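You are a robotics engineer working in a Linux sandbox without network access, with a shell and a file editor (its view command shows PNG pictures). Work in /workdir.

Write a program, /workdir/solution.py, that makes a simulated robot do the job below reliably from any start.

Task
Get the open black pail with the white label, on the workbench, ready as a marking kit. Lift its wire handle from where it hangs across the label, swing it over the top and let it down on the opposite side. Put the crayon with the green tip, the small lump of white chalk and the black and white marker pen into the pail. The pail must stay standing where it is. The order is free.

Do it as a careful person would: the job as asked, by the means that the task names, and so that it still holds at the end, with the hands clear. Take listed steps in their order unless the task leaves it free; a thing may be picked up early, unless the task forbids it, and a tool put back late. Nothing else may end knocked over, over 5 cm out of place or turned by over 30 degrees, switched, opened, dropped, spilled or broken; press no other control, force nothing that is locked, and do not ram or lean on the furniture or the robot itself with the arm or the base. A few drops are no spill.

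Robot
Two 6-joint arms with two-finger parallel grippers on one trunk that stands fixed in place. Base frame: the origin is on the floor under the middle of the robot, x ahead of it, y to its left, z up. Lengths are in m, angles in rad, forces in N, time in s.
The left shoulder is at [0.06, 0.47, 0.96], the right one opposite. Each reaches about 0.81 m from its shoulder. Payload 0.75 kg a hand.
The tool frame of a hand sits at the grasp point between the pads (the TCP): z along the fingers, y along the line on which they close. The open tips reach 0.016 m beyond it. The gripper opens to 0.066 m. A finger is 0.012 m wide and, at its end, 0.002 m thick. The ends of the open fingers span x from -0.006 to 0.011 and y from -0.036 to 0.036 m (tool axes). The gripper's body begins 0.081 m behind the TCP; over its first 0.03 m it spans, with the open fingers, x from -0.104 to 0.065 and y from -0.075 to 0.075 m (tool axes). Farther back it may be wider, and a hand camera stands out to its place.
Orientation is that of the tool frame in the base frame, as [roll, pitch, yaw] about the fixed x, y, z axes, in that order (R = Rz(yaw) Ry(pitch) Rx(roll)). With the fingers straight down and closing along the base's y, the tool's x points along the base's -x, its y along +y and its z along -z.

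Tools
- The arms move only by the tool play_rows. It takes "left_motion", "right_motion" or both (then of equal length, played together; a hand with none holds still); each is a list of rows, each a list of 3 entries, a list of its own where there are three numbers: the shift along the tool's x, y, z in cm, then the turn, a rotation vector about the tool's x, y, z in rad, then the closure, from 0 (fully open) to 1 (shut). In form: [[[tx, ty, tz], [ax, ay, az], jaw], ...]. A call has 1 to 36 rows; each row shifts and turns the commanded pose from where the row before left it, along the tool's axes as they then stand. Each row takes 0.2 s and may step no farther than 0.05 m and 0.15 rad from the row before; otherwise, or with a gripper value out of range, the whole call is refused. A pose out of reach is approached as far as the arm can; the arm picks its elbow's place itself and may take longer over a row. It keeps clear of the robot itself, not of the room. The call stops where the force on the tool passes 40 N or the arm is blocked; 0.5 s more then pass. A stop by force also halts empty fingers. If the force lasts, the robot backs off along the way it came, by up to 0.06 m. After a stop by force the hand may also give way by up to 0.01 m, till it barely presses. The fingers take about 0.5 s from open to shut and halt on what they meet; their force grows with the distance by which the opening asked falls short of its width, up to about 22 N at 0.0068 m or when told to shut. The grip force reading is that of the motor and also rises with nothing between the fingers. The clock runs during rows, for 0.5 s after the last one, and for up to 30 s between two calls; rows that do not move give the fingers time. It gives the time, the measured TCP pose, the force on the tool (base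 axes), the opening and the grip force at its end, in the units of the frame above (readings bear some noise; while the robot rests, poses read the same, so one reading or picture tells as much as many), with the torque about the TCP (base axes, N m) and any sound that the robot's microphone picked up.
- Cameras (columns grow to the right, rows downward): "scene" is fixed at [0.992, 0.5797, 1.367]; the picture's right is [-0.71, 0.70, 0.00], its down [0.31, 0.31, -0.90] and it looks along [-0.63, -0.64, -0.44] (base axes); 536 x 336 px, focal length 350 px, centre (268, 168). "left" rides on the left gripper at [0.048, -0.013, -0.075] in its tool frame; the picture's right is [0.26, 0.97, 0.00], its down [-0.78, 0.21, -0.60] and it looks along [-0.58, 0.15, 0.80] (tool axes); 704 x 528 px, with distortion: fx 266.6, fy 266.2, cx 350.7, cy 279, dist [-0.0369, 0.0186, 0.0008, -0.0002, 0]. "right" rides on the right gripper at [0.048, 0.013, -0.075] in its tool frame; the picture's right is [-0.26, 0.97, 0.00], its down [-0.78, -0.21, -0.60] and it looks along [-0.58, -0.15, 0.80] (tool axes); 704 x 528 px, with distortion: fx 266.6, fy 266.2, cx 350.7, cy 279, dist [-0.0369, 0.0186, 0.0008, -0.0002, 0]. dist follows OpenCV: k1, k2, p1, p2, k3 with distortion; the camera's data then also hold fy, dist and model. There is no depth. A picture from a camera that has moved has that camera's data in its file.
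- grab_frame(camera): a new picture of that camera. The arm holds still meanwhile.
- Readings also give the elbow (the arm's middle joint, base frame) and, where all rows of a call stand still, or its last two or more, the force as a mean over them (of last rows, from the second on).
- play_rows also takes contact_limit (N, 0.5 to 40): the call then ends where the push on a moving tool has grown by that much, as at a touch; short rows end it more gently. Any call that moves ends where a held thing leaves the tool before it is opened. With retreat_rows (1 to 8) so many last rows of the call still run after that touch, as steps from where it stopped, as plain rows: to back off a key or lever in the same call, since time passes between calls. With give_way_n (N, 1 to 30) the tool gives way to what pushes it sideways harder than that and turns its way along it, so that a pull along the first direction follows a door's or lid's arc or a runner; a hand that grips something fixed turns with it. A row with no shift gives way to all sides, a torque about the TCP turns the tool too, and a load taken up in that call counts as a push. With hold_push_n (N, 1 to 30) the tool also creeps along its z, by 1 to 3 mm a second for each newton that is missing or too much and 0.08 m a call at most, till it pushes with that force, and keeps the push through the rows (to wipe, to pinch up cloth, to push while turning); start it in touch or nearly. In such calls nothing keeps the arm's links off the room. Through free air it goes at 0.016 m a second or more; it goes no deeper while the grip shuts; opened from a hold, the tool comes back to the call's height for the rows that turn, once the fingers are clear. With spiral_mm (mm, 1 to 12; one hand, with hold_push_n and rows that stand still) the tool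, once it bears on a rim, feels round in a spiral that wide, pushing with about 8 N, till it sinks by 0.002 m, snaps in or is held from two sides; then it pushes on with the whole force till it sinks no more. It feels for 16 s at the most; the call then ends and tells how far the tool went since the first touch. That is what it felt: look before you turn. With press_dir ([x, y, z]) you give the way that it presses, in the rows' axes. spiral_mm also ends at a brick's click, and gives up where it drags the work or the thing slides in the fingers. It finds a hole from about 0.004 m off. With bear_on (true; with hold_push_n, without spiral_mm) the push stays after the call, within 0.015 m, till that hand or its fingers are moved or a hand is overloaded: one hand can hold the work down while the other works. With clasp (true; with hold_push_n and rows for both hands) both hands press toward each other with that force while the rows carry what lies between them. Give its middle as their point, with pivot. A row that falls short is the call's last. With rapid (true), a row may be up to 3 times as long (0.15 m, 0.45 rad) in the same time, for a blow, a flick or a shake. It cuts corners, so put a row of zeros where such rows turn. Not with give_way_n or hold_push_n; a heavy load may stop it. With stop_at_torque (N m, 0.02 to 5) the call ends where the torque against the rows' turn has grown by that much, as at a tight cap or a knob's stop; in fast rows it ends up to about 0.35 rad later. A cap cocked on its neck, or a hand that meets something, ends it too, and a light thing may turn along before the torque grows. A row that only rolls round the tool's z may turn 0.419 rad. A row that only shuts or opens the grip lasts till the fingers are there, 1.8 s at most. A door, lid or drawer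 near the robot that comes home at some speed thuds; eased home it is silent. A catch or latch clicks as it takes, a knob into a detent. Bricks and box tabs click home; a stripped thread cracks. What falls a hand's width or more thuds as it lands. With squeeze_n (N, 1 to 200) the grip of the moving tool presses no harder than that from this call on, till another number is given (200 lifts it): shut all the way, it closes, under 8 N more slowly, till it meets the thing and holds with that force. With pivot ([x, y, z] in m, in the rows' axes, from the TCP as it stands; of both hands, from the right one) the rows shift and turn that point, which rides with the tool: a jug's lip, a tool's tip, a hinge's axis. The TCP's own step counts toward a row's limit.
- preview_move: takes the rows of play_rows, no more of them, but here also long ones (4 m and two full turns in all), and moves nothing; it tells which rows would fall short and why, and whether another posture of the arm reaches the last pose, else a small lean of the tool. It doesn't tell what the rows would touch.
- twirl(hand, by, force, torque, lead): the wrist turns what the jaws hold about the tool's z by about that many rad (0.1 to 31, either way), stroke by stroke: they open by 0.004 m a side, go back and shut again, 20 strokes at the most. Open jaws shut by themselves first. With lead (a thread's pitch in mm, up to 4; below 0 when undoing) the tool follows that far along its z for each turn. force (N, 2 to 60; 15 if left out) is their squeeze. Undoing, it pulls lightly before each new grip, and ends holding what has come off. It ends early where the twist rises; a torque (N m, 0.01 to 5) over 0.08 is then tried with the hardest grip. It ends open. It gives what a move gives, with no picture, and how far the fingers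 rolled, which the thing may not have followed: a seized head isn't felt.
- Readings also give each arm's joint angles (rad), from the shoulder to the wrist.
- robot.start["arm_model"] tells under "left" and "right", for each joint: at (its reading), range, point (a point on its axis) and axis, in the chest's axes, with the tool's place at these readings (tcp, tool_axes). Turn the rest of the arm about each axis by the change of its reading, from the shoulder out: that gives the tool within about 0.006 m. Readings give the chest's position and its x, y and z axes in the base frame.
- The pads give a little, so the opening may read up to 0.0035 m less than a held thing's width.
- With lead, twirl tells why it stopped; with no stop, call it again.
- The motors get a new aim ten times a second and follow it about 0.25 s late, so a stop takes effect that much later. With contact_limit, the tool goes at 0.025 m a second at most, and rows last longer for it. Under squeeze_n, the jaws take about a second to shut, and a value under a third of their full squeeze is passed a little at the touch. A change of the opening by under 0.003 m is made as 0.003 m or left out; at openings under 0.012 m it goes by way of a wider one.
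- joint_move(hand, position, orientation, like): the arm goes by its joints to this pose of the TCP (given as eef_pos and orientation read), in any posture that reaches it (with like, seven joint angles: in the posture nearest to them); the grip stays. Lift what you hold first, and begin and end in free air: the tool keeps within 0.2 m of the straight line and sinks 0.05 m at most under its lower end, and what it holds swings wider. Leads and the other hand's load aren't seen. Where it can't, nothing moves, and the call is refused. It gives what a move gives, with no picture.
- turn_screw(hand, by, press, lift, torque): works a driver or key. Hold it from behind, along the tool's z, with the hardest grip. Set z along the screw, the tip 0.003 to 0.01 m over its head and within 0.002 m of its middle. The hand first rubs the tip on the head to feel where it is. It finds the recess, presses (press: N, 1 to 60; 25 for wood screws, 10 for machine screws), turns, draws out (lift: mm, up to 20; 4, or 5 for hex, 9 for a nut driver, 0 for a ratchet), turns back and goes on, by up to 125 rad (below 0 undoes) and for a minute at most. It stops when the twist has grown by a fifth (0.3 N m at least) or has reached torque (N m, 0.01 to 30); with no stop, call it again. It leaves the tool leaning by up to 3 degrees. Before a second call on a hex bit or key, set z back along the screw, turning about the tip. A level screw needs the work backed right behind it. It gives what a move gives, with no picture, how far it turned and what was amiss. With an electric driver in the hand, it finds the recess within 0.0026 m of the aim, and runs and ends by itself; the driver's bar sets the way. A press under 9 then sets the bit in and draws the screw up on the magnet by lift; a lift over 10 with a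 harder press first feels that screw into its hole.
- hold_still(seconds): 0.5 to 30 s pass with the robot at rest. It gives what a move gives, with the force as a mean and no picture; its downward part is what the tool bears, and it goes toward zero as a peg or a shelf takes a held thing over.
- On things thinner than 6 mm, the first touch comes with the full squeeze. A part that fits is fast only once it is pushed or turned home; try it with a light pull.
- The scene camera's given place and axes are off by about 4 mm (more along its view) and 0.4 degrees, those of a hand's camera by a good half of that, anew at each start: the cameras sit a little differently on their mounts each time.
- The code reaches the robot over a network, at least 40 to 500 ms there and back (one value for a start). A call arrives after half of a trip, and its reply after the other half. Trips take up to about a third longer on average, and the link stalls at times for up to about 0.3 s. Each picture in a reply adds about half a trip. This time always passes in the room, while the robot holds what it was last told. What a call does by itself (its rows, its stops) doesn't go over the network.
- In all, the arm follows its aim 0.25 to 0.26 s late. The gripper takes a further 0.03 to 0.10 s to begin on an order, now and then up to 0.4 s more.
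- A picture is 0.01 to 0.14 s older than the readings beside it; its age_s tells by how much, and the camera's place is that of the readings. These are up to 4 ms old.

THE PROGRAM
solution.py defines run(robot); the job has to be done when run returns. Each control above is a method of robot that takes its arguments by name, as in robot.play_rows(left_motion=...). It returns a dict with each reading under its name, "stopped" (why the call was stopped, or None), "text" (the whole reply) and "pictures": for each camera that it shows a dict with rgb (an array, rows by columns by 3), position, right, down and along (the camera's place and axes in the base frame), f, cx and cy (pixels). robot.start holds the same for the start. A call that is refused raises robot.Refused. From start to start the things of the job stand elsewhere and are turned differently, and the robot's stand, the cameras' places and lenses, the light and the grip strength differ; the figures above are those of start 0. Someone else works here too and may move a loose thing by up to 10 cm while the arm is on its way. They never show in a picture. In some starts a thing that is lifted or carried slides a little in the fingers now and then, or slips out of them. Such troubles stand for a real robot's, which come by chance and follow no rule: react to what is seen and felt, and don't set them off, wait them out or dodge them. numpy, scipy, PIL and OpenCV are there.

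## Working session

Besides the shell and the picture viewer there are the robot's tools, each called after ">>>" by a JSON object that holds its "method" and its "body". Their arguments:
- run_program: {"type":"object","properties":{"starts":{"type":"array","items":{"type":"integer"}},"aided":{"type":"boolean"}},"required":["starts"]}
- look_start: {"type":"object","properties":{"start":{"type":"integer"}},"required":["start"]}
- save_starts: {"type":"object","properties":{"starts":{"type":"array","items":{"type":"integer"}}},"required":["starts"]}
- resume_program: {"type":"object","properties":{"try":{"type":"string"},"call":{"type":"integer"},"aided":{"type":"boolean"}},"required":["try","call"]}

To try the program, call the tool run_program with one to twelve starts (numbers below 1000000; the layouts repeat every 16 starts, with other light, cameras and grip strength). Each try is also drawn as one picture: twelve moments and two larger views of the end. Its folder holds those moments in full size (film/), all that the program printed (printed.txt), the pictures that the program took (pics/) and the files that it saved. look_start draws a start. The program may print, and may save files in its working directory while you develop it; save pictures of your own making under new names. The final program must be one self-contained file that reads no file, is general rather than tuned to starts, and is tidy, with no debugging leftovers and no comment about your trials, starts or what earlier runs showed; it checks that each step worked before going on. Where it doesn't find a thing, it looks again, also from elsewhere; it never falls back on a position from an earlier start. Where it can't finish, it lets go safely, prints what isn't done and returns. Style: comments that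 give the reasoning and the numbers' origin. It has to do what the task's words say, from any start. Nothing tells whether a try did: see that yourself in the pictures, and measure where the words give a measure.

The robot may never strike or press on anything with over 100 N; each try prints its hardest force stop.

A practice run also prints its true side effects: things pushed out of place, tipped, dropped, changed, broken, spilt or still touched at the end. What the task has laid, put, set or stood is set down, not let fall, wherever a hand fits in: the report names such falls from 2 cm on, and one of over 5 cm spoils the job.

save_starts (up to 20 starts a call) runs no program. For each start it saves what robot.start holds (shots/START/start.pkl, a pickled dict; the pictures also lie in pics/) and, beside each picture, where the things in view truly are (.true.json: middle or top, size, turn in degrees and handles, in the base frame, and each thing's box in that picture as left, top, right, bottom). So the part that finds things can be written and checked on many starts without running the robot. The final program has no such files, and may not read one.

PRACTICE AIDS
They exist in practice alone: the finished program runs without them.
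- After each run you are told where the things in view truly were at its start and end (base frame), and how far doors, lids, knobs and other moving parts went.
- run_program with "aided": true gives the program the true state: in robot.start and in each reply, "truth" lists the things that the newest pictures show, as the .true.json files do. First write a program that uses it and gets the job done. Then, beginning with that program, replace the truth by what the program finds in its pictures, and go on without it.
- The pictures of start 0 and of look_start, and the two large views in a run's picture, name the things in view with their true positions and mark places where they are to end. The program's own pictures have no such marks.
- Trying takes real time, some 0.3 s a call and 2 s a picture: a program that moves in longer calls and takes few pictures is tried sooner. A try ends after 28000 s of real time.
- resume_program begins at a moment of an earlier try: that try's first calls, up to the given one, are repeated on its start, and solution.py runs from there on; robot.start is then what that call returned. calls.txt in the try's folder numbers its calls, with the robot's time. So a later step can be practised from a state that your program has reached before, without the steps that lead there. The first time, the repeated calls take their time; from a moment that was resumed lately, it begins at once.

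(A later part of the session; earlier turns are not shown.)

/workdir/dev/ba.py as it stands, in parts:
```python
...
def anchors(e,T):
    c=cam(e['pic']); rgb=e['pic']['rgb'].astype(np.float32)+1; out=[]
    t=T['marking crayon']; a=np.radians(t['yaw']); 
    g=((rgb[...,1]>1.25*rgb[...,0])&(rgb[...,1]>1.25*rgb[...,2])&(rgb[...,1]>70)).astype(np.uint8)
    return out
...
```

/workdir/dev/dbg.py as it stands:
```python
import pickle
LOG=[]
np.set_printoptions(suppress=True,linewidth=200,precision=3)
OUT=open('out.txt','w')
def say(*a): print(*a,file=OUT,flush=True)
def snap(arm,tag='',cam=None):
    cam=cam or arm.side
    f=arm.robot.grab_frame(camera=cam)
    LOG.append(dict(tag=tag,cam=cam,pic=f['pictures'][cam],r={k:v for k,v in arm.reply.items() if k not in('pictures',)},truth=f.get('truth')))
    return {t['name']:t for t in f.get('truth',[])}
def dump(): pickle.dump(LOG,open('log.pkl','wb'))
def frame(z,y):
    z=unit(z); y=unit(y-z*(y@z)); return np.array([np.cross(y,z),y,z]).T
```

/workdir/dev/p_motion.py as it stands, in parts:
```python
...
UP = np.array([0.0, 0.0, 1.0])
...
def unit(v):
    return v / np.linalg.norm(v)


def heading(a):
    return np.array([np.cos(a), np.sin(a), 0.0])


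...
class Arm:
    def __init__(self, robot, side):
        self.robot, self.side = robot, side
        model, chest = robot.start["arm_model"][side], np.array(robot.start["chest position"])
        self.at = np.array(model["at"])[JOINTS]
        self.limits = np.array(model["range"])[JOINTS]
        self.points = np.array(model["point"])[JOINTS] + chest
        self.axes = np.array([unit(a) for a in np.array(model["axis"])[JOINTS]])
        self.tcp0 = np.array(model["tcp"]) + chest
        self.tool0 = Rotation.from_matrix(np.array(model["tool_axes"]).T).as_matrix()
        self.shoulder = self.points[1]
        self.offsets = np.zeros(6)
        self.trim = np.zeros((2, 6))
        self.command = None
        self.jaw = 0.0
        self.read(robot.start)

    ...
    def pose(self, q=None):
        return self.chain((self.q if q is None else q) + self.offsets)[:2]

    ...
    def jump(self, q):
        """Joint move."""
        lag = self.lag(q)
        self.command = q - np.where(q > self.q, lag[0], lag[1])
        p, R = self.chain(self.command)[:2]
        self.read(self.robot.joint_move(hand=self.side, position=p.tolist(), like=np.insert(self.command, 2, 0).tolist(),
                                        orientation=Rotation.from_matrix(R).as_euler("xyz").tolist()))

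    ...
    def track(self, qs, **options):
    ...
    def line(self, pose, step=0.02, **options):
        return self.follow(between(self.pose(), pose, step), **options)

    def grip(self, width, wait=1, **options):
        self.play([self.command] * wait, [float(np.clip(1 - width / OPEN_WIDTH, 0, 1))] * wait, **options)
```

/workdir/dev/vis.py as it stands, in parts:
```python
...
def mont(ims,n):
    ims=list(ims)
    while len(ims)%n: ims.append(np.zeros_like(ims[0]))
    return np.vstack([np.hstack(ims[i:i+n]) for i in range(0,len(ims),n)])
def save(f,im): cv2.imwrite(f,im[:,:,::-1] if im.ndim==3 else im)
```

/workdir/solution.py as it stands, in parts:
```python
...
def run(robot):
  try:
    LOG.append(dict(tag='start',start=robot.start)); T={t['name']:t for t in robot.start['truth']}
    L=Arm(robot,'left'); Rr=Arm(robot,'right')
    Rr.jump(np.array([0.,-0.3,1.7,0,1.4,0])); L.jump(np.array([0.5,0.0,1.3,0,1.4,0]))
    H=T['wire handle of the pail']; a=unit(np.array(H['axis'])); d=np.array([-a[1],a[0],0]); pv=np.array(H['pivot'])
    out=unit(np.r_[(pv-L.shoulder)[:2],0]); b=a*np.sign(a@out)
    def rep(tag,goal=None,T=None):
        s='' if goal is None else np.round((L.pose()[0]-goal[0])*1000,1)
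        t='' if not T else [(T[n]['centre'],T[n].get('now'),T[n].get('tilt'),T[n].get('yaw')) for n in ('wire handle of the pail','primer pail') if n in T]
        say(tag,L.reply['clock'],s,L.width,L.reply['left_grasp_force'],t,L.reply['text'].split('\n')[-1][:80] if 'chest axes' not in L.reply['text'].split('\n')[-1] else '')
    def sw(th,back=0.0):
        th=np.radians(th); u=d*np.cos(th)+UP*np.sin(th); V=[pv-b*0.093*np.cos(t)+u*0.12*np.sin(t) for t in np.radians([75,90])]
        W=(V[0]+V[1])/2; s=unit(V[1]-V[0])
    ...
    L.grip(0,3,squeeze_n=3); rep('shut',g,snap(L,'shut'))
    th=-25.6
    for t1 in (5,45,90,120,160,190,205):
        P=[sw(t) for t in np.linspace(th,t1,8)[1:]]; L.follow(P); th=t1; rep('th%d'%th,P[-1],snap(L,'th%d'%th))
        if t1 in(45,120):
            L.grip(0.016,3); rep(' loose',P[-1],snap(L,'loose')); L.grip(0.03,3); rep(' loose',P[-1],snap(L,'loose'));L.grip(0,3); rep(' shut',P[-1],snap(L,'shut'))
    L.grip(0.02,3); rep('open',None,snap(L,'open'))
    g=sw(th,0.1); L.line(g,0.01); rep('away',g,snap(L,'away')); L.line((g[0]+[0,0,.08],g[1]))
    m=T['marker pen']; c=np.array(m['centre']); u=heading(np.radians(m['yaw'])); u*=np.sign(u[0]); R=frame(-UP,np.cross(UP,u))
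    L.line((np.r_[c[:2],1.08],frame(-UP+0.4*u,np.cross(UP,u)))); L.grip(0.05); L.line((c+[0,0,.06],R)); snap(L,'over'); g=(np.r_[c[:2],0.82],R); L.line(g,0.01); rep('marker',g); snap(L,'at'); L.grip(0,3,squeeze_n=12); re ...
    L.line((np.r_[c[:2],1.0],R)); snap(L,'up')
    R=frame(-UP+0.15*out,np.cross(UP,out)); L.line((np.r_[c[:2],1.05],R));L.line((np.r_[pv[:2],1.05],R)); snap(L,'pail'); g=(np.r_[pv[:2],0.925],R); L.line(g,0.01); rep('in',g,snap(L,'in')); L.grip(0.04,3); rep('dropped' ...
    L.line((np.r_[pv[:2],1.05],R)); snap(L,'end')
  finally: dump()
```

```bash
cd /workdir
python3 -c "
import sys,glob; sys.path.insert(0,'dev')
from vis import *
L=pickle.load(open('runs/009_start14/log.pkl','rb'))[1:]
print([e['tag'] for e in L])
ims=[(255*(e['pic']['rgb'][:400]/255.)**.7).astype(np.uint8) for e in L]
save('m.png',mont([ims[i] for i in (0,1,4,6,9,-1)],3))
"
```

```text
['shut', 'th5', 'th45', 'loose', 'loose', 'shut', 'th90', 'th120', 'loose', 'loose', 'shut', 'th160', 'th190', 'th205', 'open', 'away']
```

View /workdir/m.png

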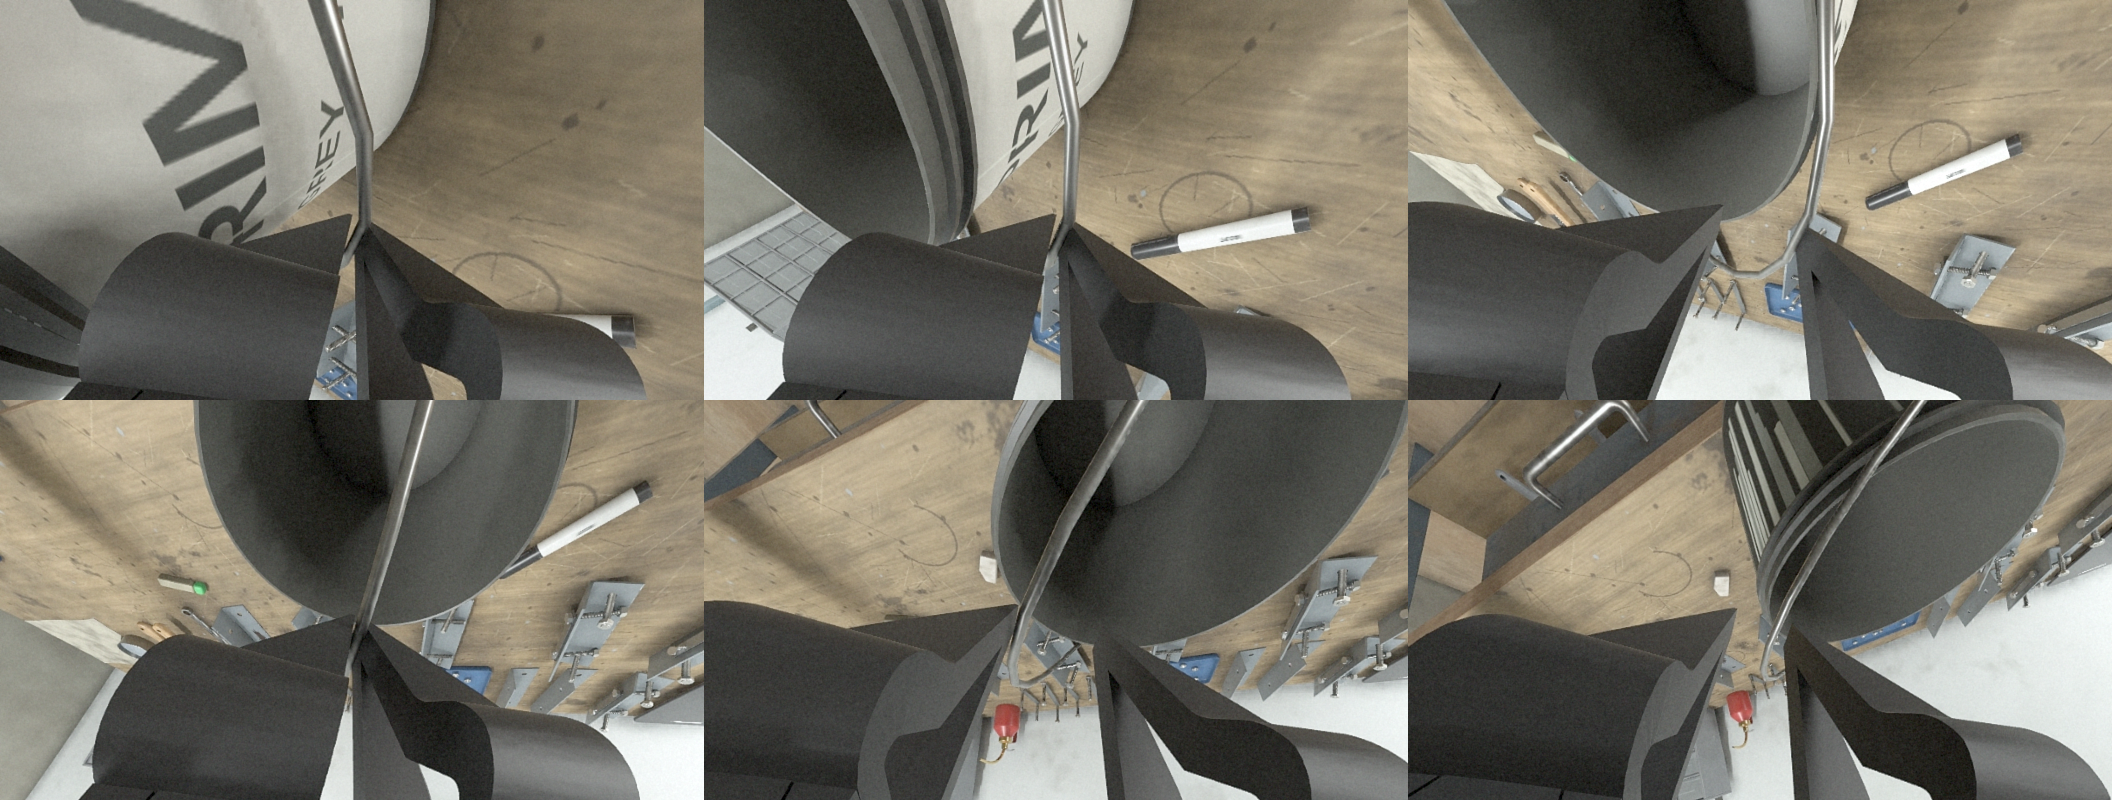

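```bash
cd /workdir; cat dev/p_motion.py dev/dbg.py > solution.py; cat >> solution.py <<'EOF'
def run(robot):
  try:
    LOG.append(dict(tag='start',start=robot.start)); T={t['name']:t for t in robot.start['truth']}
    L=Arm(robot,'left'); Rr=Arm(robot,'right')
    home=np.array([0.1,-0.1,1.5,0,1.4,0])
    Rr.jump(home); L.jump(home)
    pv=np.array(T['wire handle of the pail']['pivot'])
    for A,name,zr in ((L,'marker pen',0.92),(Rr,'lump of chalk',0.92),(Rr,'marking crayon',0.96)):
        def rep(tag,goal=None,T=None):
            s='' if goal is None else np.round((A.pose()[0]-goal[0])*1000,1)
            t='' if not T else [(T[n]['centre'],T[n].get('tilt'),T[n].get('yaw'),T[n].get('foot_top_z')) for n in (name,'primer pail') if n in T]
            say(name,tag,A.reply['clock'],s,A.width,A.reply[A.side+'_grasp_force'],t,A.reply['text'].split('\n')[-1][:80] if 'chest axes' not in A.reply['text'].split('\n')[-1] else '')
        out=unit(np.r_[(pv-A.shoulder)[:2],0])
        m=T[name]; c=np.array(m['centre']); u=heading(np.radians(m['yaw'])); u*=np.sign(u@out); R=frame(-UP+0.2*u,np.cross(UP,u))
        A.line((np.r_[c[:2],1.03],R)); A.grip(0.05); snap(A,'high'); A.line((c+[0,0,.06],R)); snap(A,'over'); g=(np.r_[c[:2],0.82],R); A.line(g,0.01); A.line(g); rep('at',g); snap(A,'at'); A.grip(0,3,squeeze_n=10); rep('held',g,snap(A,'held'))
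        A.line((np.r_[c[:2],1.03],R)); rep('up',None,snap(A,'up'))
        R=frame(-UP+0.15*out,np.cross(UP,out)); A.line((np.r_[pv[:2],1.03],R)); snap(A,'pail'); g=(np.r_[pv[:2],zr],R); A.line(g,0.01); rep('in',g,snap(A,'in')); A.grip(0.04,3); rep('dropped',g,snap(A,'dropped'))
        A.line((np.r_[pv[:2],1.03],R)); snap(A,'end'); A.jump(home)
  finally: dump()
EOF
```

```text
(no output)
```

>>> {"method": "run_program", "body": {"starts": [14], "aided": true}}

```text
start 14: the program crashed; ended at 58 s after 35 calls; force stops 0; side effects: chalk lump is still touched; picture: runs/010_start14/film.png
truly, at the start (base frame, m): wire handle of the pail middle [0.422, 0.085, 0.919], turned to -0.0 degrees (shut 0.0, open 170.0); marking crayon middle [0.538, -0.351, 0.808], turned -114.0 degrees; primer pail middle [0.391, 0.03, 0.889], turned -93.0 degrees; lump of chalk middle [0.482, -0.161, 0.807], turned 155.0 degrees; marker pen middle [0.534, 0.194, 0.809], turned -52.0 degrees
truly, at the end (base frame, m): marking crayon middle [0.538, -0.351, 0.808], turned -114.0 degrees; primer pail middle [0.391, 0.03, 0.889], turned -93.0 degrees; lump of chalk middle [0.476, -0.161, 1.016], turned 159.0 degrees; marker pen middle [0.4, 0.039, 0.814], turned -48.0 degrees; M8 nut middle [0.626, -0.137, 0.857], turned 4.0 degrees; M8 nut middle [0.642, -0.107, 0.826], turned 4.0 degrees; short strap of the bolted bracket middle [0.691, -0.131, 0.826], turned 4.0 degrees; long strap of the bolted bracket middle [0.697, -0.123, 0.832], turned 4.0 degrees; bolted bracket middle [0.699, -0.126, 0.832], turned 4.0 degrees; M8 nut middle [0.769, -0.127, 0.857], turned 4.0 degrees; scuffed angle middle [0.699, -0.295, 0.825], turned 3.0 degrees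; right bench drawer middle [0.483, -0.22, 0.686], slid to 0.0 (shut 0.0, open 0.33); short strap of the nutless bracket middle [0.693, 0.071, 0.826], turned -6.0 degrees; nutless bracket middle [0.701, 0.074, 0.832], turned -6.0 degrees; 13 mm spanner middle [0.68, -0.4, 0.804], turned 4.0 degrees; short strap of the bolted bracket middle [0.688, 0.441, 0.826], turned -7.0 degrees
truly, parts that move: wire handle of the pail turns from 0 (shut) to 170 (open) degrees: -0 at the start, -0 to -0 on the way, -0 at the end; vice jaw slides from 0 (shut) to 80 (open) mm: -0 at the start, -0 to -0 on the way, -0 at the end; left bench drawer slides from 0 (shut) to 330 (open) mm: 0 at the start, 0 to 0 on the way, 0 at the end; right bench drawer slides from 0 (shut) to 330 (open) mm: 0 at the start, 0 to 0 on the way, 0 at the end
Traceback (most recent call last):
  File "solution.py", line 170, in run
    R=frame(-UP+0.15*out,np.cross(UP,out)); A.line((np.r_[pv[:2],1.03],R)); snap(A,'pail'); g=(np.r_[pv[:2],zr],R); A.line(g,0.01); rep('in',g,snap(A,'in')); A.grip(0.04,3); rep('dropped',g,snap(A,'dropped'))
                                            ~~~~~~^^^^^^^^^^^^^^^^^^^^^^^^
  File "solution.py", line 137, in line
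    return self.follow(between(self.pose(), pose, step), **options)
           ~~~~~~~~~~~^^^^^^^^^^^^^^^^^^^^^^^^^^^^^^^^^^^^^^^^^^^^^
  File "solution.py", line 132, in follow
    q = self.solve(pose, q)
  File "solution.py", line 68, in solve
    q = seed + self.offsets
        ~~~~~^~~~~~~~~~~~~~
TypeError: unsupported operand type(s) for +: 'NoneType' and 'float'
```

```bash
cd /workdir; cat runs/010_start14/out.txt; python3 -c "
import sys,glob; sys.path.insert(0,'dev')
from vis import *
L=pickle.load(open('runs/010_start14/log.pkl','rb'))[1:]
ims=[cv2.resize((255*(e['pic']['rgb'][:400]/255.)**.8).astype(np.uint8),None,fx=.7,fy=.7,interpolation=cv2.INTER_AREA) for e in L if e['tag'] in('over','up','in','end')]
save('m.png',mont(ims,4))
"
```

```text
marker pen at 15.3 [0.8 0.7 0.4] 0.05 0.1  
marker pen held 19.4 [0.6 2.8 1.2] 0.0162 7.8 [([0.533, 0.194, 0.809], 0, -49.0, [0.8, 0.818]), ([0.391, 0.03, 0.889], 0, -93.0, [0.8, 0.978])] 
marker pen up 23.2  0.0162 7.5 [([0.533, 0.191, 1.019], 0, -49.0, [1.01, 1.028]), ([0.391, 0.03, 0.889], 0, -93.0, [0.8, 0.978])] 
marker pen in 31.0 [-0.5  1.1 -1.6] 0.0162 7.6 [([0.387, 0.027, 0.904], 3, -50.0, [0.892, 0.917]), ([0.391, 0.03, 0.889], 0, -93.0, [0.8, 0.978])] 
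marker pen dropped 33.0 [-1.2  1.  -4.9] 0.0402 0.1 [([0.4, 0.039, 0.814], 108, -48.0, [0.801, 0.827]), ([0.391, 0.03, 0.889], 0, -93.0, [0.8, 0.978])] heard: thud
lump of chalk at 50.0 [ 0.7 -0.5 -0.1] 0.05 0.1  
lump of chalk held 53.5 [ 1.8 -0.4  0.9] 0.0224 8.3 [([0.479, -0.166, 0.807], 0, 156.0, [0.8, 0.814]), ([0.391, 0.03, 0.889], 0, -93.0, [0.8, 0.978])] 
lump of chalk up 57.4  0.0224 8.3 [([0.476, -0.161, 1.016], 1, 159.0, [1.009, 1.023]), ([0.391, 0.03, 0.889], 0, -93.0, [0.8, 0.978])] 
```

View /workdir/m.png

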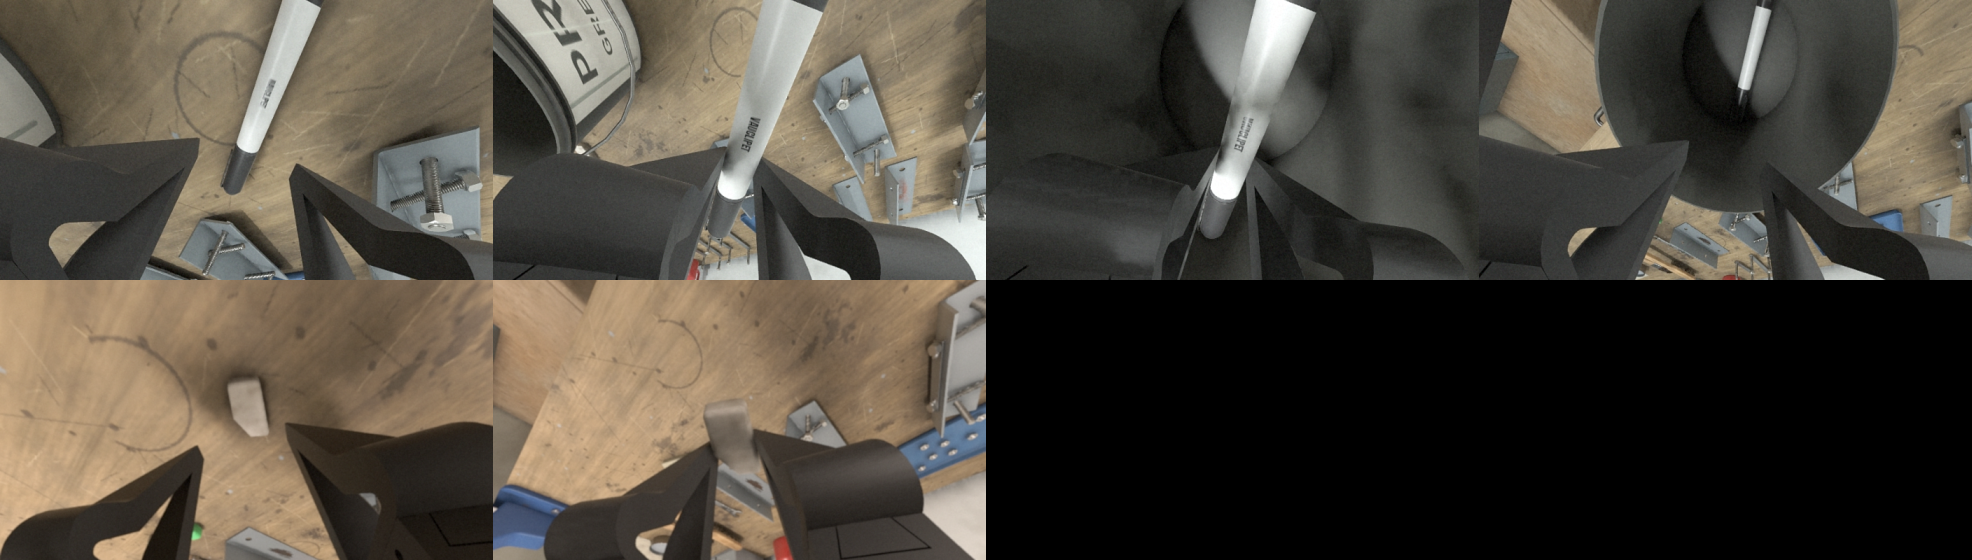

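```bash
cd /workdir; sed -i "s/(L,'marker pen',0.92),(Rr,'lump of chalk',0.92),(Rr,'marking crayon',0.96)/(L,'marker pen',0.92),(Rr,'lump of chalk',0.95),(Rr,'marking crayon',1.02)/; s/frame(-UP+0.15\*out/frame(-UP+0.3*out/" solution.py
```

```text
(no output)
```

>>> {"method": "run_program", "body": {"starts": [14], "aided": true}}

```text
start 14: the program ran to its end; ended at 105 s after 65 calls; force stops 0; side effects: none; picture: runs/011_start14/film.png
truly, at the start (base frame, m): wire handle of the pail middle [0.422, 0.085, 0.919], turned to -0.0 degrees (shut 0.0, open 170.0); marking crayon middle [0.538, -0.351, 0.808], turned -114.0 degrees; primer pail middle [0.391, 0.03, 0.889], turned -93.0 degrees; lump of chalk middle [0.482, -0.161, 0.807], turned 155.0 degrees; marker pen middle [0.534, 0.194, 0.809], turned -52.0 degrees
truly, at the end (base frame, m): primer pail middle [0.391, 0.03, 0.889], turned -92.0 degrees; marker pen middle [0.386, 0.025, 0.813], turned -50.0 degrees; short strap of the bolted bracket middle [0.688, 0.441, 0.826], turned -7.0 degrees; 13 mm spanner middle [0.68, -0.4, 0.804], turned 4.0 degrees; bolted bracket middle [0.697, 0.444, 0.832], turned -7.0 degrees; scuffed angle middle [0.699, -0.295, 0.825], turned 3.0 degrees; short strap of the bolted bracket middle [0.691, 0.589, 0.826], turned 9.0 degrees; long strap of the three-nut bracket middle [0.696, 0.287, 0.832], turned 8.0 degrees; vice jaw middle [0.335, -0.75, 0.87], slid to -0.0 (shut 0.0, open 0.08); short strap of the three-nut bracket middle [0.691, 0.279, 0.826], turned 8.0 degrees; three-nut bracket middle [0.698, 0.284, 0.832], turned 8.0 degrees; bolted bracket middle [0.698, 0.594, 0.832], turned 9.0 degrees; M8 nut middle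 [0.626, -0.137, 0.857], turned 4.0 degrees; paint brush middle [0.72, -0.56, 0.807], turned 2.0 degrees; wire brush middle [0.74, -0.48, 0.82], turned -3.0 degrees
truly, parts that move: wire handle of the pail turns from 0 (shut) to 170 (open) degrees: -0 at the start, -0 to -0 on the way, -0 at the end; vice jaw slides from 0 (shut) to 80 (open) mm: -0 at the start, -0 to -0 on the way, -0 at the end; left bench drawer slides from 0 (shut) to 330 (open) mm: 0 at the start, 0 to 0 on the way, 0 at the end; right bench drawer slides from 0 (shut) to 330 (open) mm: 0 at the start, 0 to 0 on the way, 0 at the end
```

```bash
cd /workdir; grep -E " in | dropped" runs/011_start14/out.txt
```

```text
marker pen in 31.0 [-0.8 -1.   2.8] 0.0162 8.3 [([0.387, 0.024, 0.91], 6, -50.0, [0.894, 0.925]), ([0.391, 0.03, 0.889], 0, -92.0, [0.8, 0.978])] 
marker pen dropped 33.0 [-1.1 -0.6  2.1] 0.0402 0.0 [([0.388, 0.024, 0.813], 0, -50.0, [0.804, 0.822]), ([0.391, 0.03, 0.889], 0, -93.0, [0.8, 0.978])] heard: thud
lump of chalk in 65.8 [-1.4  0.9  5.3] 0.0224 8.5 [([0.389, 0.024, 0.944], 10, -121.0, [0.932, 0.955]), ([0.391, 0.03, 0.889], 0, -92.0, [0.8, 0.978])] 
lump of chalk dropped 67.7 [-1.4  0.9  5.3] 0.0402 0.1 [([0.348, 0.009, 0.811], 0, -94.0, [0.804, 0.818]), ([0.391, 0.03, 0.889], 0, -92.0, [0.8, 0.978])] heard: thud
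marking crayon in 98.9 [-0.3 -0.3 -1.2] 0.0175 8.0 [([0.393, 0.027, 1.006], 5, -125.0, [0.996, 1.016]), ([0.391, 0.03, 0.889], 0, -92.0, [0.8, 0.978])] 
marking crayon dropped 100.9 [-0.2 -0.2 -0.2] 0.0405 0.1 [([0.401, 0.075, 0.812], 0, 164.0, [0.804, 0.82]), ([0.391, 0.03, 0.889], 0, -92.0, [0.8, 0.978])] heard: thud
```

```bash
cd /workdir
cat > dev/kin2.py <<'EOF'
import numpy as np
from scipy.spatial.transform import Rotation
JOINTS = [0, 1, 3, 4, 5, 6]
class K2:
    def __init__(self, start, side):
        m=start['arm_model'][side]; P=np.array(m['point'])[JOINTS]+start['chest position']; at=np.array(m['at'])[JOINTS]
        self.sign=np.sign(m['axis'][0][2]); self.shoulder=P[1]
        self.upper=np.linalg.norm(P[2]-P[1]); self.fore=np.linalg.norm(P[4]-P[2]); self.hand=np.linalg.norm(np.array(m['tcp'])+start['chest position']-P[4])
        self.crank=np.arccos((P[2]-P[1])[2]/self.upper)-at[1]
        self.signs=np.array([self.sign,1,1,self.sign,1,self.sign])
    def fk(self,q):
        a=np.asarray(q)*self.signs
        eu=lambda seq,*x: Rotation.from_euler(seq,np.stack(x,-1)).as_matrix()
        A=eu('ZY',a[...,0],a[...,1]+self.crank); B=eu('ZY',a[...,0],a[...,1]+a[...,2]); R=B@eu('ZYZ',a[...,3],a[...,4],a[...,5])
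        return self.shoulder+self.upper*A[...,2]+self.fore*B[...,2]+self.hand*R[...,2],R
    def ik(self,p,R):
        w=p-self.hand*R[...,2]-self.shoulder; yaw=np.arctan2(w[...,1],w[...,0]); r=np.hypot(w[...,0],w[...,1])
        bend=np.arccos(np.clip(((w**2).sum(-1)-self.upper**2-self.fore**2)/(2*self.upper*self.fore),-1,1))
        q1=np.arctan2(r,w[...,2])-np.arctan2(self.fore*np.sin(bend),self.upper+self.fore*np.cos(bend))-self.crank; q2=bend+self.crank
        W=np.swapaxes(Rotation.from_euler('ZY',np.stack([yaw,q1+q2],-1)).as_matrix(),-1,-2)@R
        return np.stack([yaw,q1,q2,np.arctan2(W[...,1,2],W[...,0,2]),np.arccos(np.clip(W[...,2,2],-1,1)),np.arctan2(W[...,2,1],-W[...,2,0])],-1)*self.signs
EOF
python3 -c "
import pickle,sys; sys.path.insert(0,'dev')
from kin2 import *; from base import pose
L=pickle.load(open('runs/005_start11/log.pkl','rb'))
for h in('left','right'):
  k=K2(L[0]['start'],h); print(k.upper,k.fore,k.hand,k.crank,k.shoulder); E=[]
  for e in L[1:]:
    if e['cam']==h:
        q=np.array(e['r'][h+'_joint angles'])[JOINTS]; p,R=k.fk(q); a,A=pose(e['r'],h); E.append(np.r_[(p-a)*1000,np.degrees(Rotation.from_matrix(R@A.T).as_rotvec()),np.abs(k.ik(p,R)-q).max(), A.T@(e['pic']['position']-a)*1000])
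  print(np.mean(E,0).round(2),np.std(E,0).round(2))
"
cat dev/p_motion.py dev/kin2.py dev/dbg.py > solution.py; cat >> solution.py <<'EOF'
DOWN=np.diag([-1.,1,-1])
def ori(az,tilt,yaw,side=0): return Rotation.from_euler('ZYXZ',[az,-tilt,side,yaw-az],degrees=True).as_matrix()@DOWN
def run(robot):
  try:
    LOG.append(dict(tag='start',start=robot.start)); T={t['name']:t for t in robot.start['truth']}
    c=np.array(T['primer pail']['centre']); rng=np.random.default_rng(int(c[0]*1e3+c[1]*1e6)%1000)
    arms=[Arm(robot,'left'),Arm(robot,'right')]; home=np.array([0.,-0.3,1.6,0,1.6,0])
    for A in arms: A.jump(home); A.grip(0,3)
    for A,sg in zip(arms,(1,-1)):
        k=K2(robot.start,A.side)
        def to(q):
            n=int(np.ceil(max(np.abs(q-A.q).max()/0.12,np.linalg.norm(k.fk(q)[0]-k.fk(A.q)[0])/0.04)))+1; A.track(np.linspace(A.q,q,n+1)[1:])
        for p,az,t,yaw in [((.33,.38,1.17),0,15,10),((.36,.12,1.17),-30,15,-15),((.46,.13,1.10),-40,22,-80),((.50,.27,1.04),-25,20,55),((.42,.30,1.03),-25,35,-25)]:
            to(k.ik(np.array(p)*[1,sg,1],ori(az*sg,t,yaw*sg))); snap(A,'survey')
        # low views with mixed postures, clear of the pail
        ym=c[1]+sg*0.27
        for n in range(5):
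            while 1:
                p=np.array([c[0]+rng.uniform(-.04,.06),ym+sg*rng.uniform(0,.1),rng.uniform(.88,.93)]); az=np.degrees(np.arctan2(p[1]-.47*sg,p[0]-.06))
                t=rng.uniform(0,45); R=ori(az,t,az+rng.uniform(-100,100),rng.uniform(-30,30)); q=k.ik(p,R)
                if q[2]>0.8 and q[4]>0.3 and R[2,2]<-.68: break
            if n==0: to(k.ik(np.r_[p[:2],1.0]-[.04,0,0],R))
            to(q); snap(A,'low')
        q=A.q.copy(); q[1]-=0.5; to(q); to(home)
  finally: dump()
EOF
```

```text
0.3058777533590829 0.2999485455874057 0.19971572296642043 0.19607922590027926 [0.0602 0.4699 0.9598]
[  0.3   -0.1   -0.12   0.02   0.04  -0.01   0.    46.81 -13.24 -74.61] [0.27 0.25 0.35 0.09 0.06 0.03 0.   0.63 0.76 0.51]
0.3058769360380085 0.2999632977549087 0.19981146113273882 0.19598941450808713 [ 0.0602 -0.4701  0.9598]
[  0.13  -0.08  -0.29  -0.03   0.04   0.06   0.    47.18  12.12 -73.49] [0.27 0.17 0.43 0.07 0.04 0.07 0.   0.59 0.77 0.38]
```

>>> {"method": "run_program", "body": {"starts": [2,17,22,31], "aided": true}}

```text
start 2: the program crashed; ended at 8 s after 4 calls; force stops 0; side effects: none; picture: runs/012_start2/film.png
truly, at the start (base frame, m): wire handle of the pail middle [0.412, 0.022, 0.919], turned to -0.0 degrees (shut 0.0, open 170.0); marking crayon middle [0.532, -0.122, 0.808], turned 1.0 degrees; primer pail middle [0.47, 0.045, 0.889], turned 48.0 degrees; lump of chalk middle [0.504, -0.181, 0.807], turned -137.0 degrees; marker pen middle [0.54, 0.29, 0.809], turned 8.0 degrees
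truly, at the end (base frame, m): wire handle of the pail middle [0.412, 0.022, 0.919], turned to -0.0 degrees (shut 0.0, open 170.0); marking crayon middle [0.532, -0.122, 0.808], turned 1.0 degrees; primer pail middle [0.47, 0.045, 0.889], turned 48.0 degrees; lump of chalk middle [0.504, -0.181, 0.807], turned -137.0 degrees; marker pen middle [0.54, 0.29, 0.809], turned 8.0 degrees; vice jaw middle [0.385, -0.7, 0.87], slid to -0.0 (shut 0.0, open 0.08); vice screw bar middle [0.31, -0.7, 0.846], turned to -0.0 degrees (shut 0.0, open 200.0)
truly, parts that move: wire handle of the pail turns from 0 (shut) to 170 (open) degrees: -0 at the start, -0 to -0 on the way, -0 at the end; vice jaw slides from 0 (shut) to 80 (open) mm: -0 at the start, -0 to -0 on the way, -0 at the end; vice screw bar turns from 0 (shut) to 200 (open) degrees: -0 at the start, -0 to -0 on the way, -0 at the end
Traceback (most recent call last):
  File "solution.py", line 188, in run
    to(k.ik(np.array(p)*[1,sg,1],ori(az*sg,t,yaw*sg))); snap(A,'survey')
                                 ~~~^^^^^^^^^^^^^^^^
  File "solution.py", line 176, in ori
    def ori(az,tilt,yaw,side=0): return Rotation.from_euler('ZYXZ',[az,-tilt,side,yaw-az],degrees=True).as_matrix()@DOWN
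                                        ~~~~~~~~~~~~~~~~~~~^^^^^^^^^^^^^^^^^^^^^^^^^^^^^^^^^^^^^^^^^^^^
  File "scipy/spatial/transform/_rotation.pyx", line 1413, in scipy.spatial.transform._rotation.Rotation.from_euler
ValueError: Expected axis specification to be a non-empty string of upto 3 characters, got ZYXZ

start 17: the program crashed; ended at 7 s after 4 calls; force stops 0; side effects: none; picture: runs/012_start17/film.png
truly, at the start (base frame, m): wire handle of the pail middle [0.387, 0.158, 0.919], turned to -0.0 degrees (shut 0.0, open 170.0); marking crayon middle [0.565, -0.264, 0.808], turned 78.0 degrees; primer pail middle [0.444, 0.131, 0.889], turned 1.0 degrees; lump of chalk middle [0.609, -0.062, 0.807], turned -75.0 degrees; marker pen middle [0.56, 0.377, 0.809], turned 110.0 degrees
truly, at the end (base frame, m): wire handle of the pail middle [0.387, 0.158, 0.919], turned to -0.0 degrees (shut 0.0, open 170.0); marking crayon middle [0.565, -0.264, 0.808], turned 78.0 degrees; primer pail middle [0.444, 0.131, 0.889], turned 1.0 degrees; lump of chalk middle [0.609, -0.062, 0.807], turned -75.0 degrees; marker pen middle [0.56, 0.377, 0.809], turned 110.0 degrees; vice jaw middle [0.385, -0.65, 0.87], slid to -0.0 (shut 0.0, open 0.08); vice screw bar middle [0.31, -0.65, 0.846], turned to -0.0 degrees (shut 0.0, open 200.0)
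truly, parts that move: wire handle of the pail turns from 0 (shut) to 170 (open) degrees: -0 at the start, -0 to -0 on the way, -0 at the end; vice jaw slides from 0 (shut) to 80 (open) mm: -0 at the start, -0 to -0 on the way, -0 at the end; vice screw bar turns from 0 (shut) to 200 (open) degrees: -0 at the start, -0 to -0 on the way, -0 at the end
Traceback (most recent call last):
  File "solution.py", line 188, in run
    to(k.ik(np.array(p)*[1,sg,1],ori(az*sg,t,yaw*sg))); snap(A,'survey')
                                 ~~~^^^^^^^^^^^^^^^^
  File "solution.py", line 176, in ori
    def ori(az,tilt,yaw,side=0): return Rotation.from_euler('ZYXZ',[az,-tilt,side,yaw-az],degrees=True).as_matrix()@DOWN
                                        ~~~~~~~~~~~~~~~~~~~^^^^^^^^^^^^^^^^^^^^^^^^^^^^^^^^^^^^^^^^^^^^
  File "scipy/spatial/transform/_rotation.pyx", line 1413, in scipy.spatial.transform._rotation.Rotation.from_euler
ValueError: Expected axis specification to be a non-empty string of upto 3 characters, got ZYXZ

start 22: the program crashed; ended at 7 s after 4 calls; force stops 0; side effects: none; picture: runs/012_start22/film.png
truly, at the start (base frame, m): wire handle of the pail middle [0.43, 0.102, 0.919], turned to -0.0 degrees (shut 0.0, open 170.0); marking crayon middle [0.471, -0.272, 0.808], turned -99.0 degrees; primer pail middle [0.393, 0.052, 0.889], turned -100.0 degrees; lump of chalk middle [0.307, -0.156, 0.807], turned -60.0 degrees; marker pen middle [0.369, 0.348, 0.809], turned -118.0 degrees; M8 nut middle [0.576, -0.087, 0.857], turned 4.0 degrees; M8 nut middle [0.576, 0.317, 0.857], turned 8.0 degrees
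truly, at the end (base frame, m): wire handle of the pail middle [0.43, 0.102, 0.919], turned to -0.0 degrees (shut 0.0, open 170.0); marking crayon middle [0.471, -0.272, 0.808], turned -99.0 degrees; primer pail middle [0.393, 0.052, 0.889], turned -100.0 degrees; lump of chalk middle [0.307, -0.156, 0.807], turned -60.0 degrees; marker pen middle [0.369, 0.348, 0.809], turned -118.0 degrees; vice jaw middle [0.285, -0.7, 0.87], slid to -0.0 (shut 0.0, open 0.08); M8 nut middle [0.576, 0.317, 0.857], turned 8.0 degrees; M8 nut middle [0.589, 0.349, 0.826], turned 8.0 degrees; short strap of the bolted bracket middle [0.638, 0.491, 0.826], turned -7.0 degrees; bolted bracket middle [0.647, 0.494, 0.832], turned -7.0 degrees; long strap of the bolted bracket middle [0.645, 0.498, 0.832], turned -7.0 degrees
truly, parts that move: wire handle of the pail turns from 0 (shut) to 170 (open) degrees: -0 at the start, -0 to -0 on the way, -0 at the end; vice jaw slides from 0 (shut) to 80 (open) mm: -0 at the start, -0 to -0 on the way, -0 at the end; vice screw bar turns from 0 (shut) to 200 (open) degrees: -0 at the start, -0 to -0 on the way, -0 at the end
Traceback (most recent call last):
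  File "solution.py", line 188, in run
    to(k.ik(np.array(p)*[1,sg,1],ori(az*sg,t,yaw*sg))); snap(A,'survey')
                                 ~~~^^^^^^^^^^^^^^^^
  File "solution.py", line 176, in ori
    def ori(az,tilt,yaw,side=0): return Rotation.from_euler('ZYXZ',[az,-tilt,side,yaw-az],degrees=True).as_matrix()@DOWN
                                        ~~~~~~~~~~~~~~~~~~~^^^^^^^^^^^^^^^^^^^^^^^^^^^^^^^^^^^^^^^^^^^^
  File "scipy/spatial/transform/_rotation.pyx", line 1413, in scipy.spatial.transform._rotation.Rotation.from_euler
ValueError: Expected axis specification to be a non-empty string of upto 3 characters, got ZYXZ

start 31: the program crashed; ended at 7 s after 4 calls; force stops 0; side effects: none; picture: runs/012_start31/film.png
truly, at the start (base frame, m): wire handle of the pail middle [0.47, 0.1, 0.919], turned to -0.0 degrees (shut 0.0, open 170.0); marking crayon middle [0.554, -0.215, 0.808], turned -168.0 degrees; primer pail middle [0.528, 0.076, 0.889], turned 4.0 degrees; lump of chalk middle [0.5, -0.319, 0.807], turned 57.0 degrees; marker pen middle [0.558, 0.2, 0.809], turned -171.0 degrees
truly, at the end (base frame, m): wire handle of the pail middle [0.47, 0.1, 0.919], turned to -0.0 degrees (shut 0.0, open 170.0); marking crayon middle [0.554, -0.215, 0.808], turned -168.0 degrees; primer pail middle [0.528, 0.076, 0.889], turned 4.0 degrees; lump of chalk middle [0.5, -0.319, 0.807], turned 57.0 degrees; marker pen middle [0.558, 0.2, 0.809], turned -171.0 degrees; vice jaw middle [0.385, -0.7, 0.87], slid to -0.0 (shut 0.0, open 0.08); vice screw bar middle [0.31, -0.7, 0.846], turned to -0.0 degrees (shut 0.0, open 200.0)
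truly, parts that move: wire handle of the pail turns from 0 (shut) to 170 (open) degrees: -0 at the start, -0 to -0 on the way, -0 at the end; vice jaw slides from 0 (shut) to 80 (open) mm: -0 at the start, -0 to -0 on the way, -0 at the end; vice screw bar turns from 0 (shut) to 200 (open) degrees: -0 at the start, -0 to -0 on the way, -0 at the end
Traceback (most recent call last):
  File "solution.py", line 188, in run
    to(k.ik(np.array(p)*[1,sg,1],ori(az*sg,t,yaw*sg))); snap(A,'survey')
                                 ~~~^^^^^^^^^^^^^^^^
  File "solution.py", line 176, in ori
    def ori(az,tilt,yaw,side=0): return Rotation.from_euler('ZYXZ',[az,-tilt,side,yaw-az],degrees=True).as_matrix()@DOWN
                                        ~~~~~~~~~~~~~~~~~~~^^^^^^^^^^^^^^^^^^^^^^^^^^^^^^^^^^^^^^^^^^^^
  File "scipy/spatial/transform/_rotation.pyx", line 1413, in scipy.spatial.transform._rotation.Rotation.from_euler
ValueError: Expected axis specification to be a non-empty string of upto 3 characters, got ZYXZ
```

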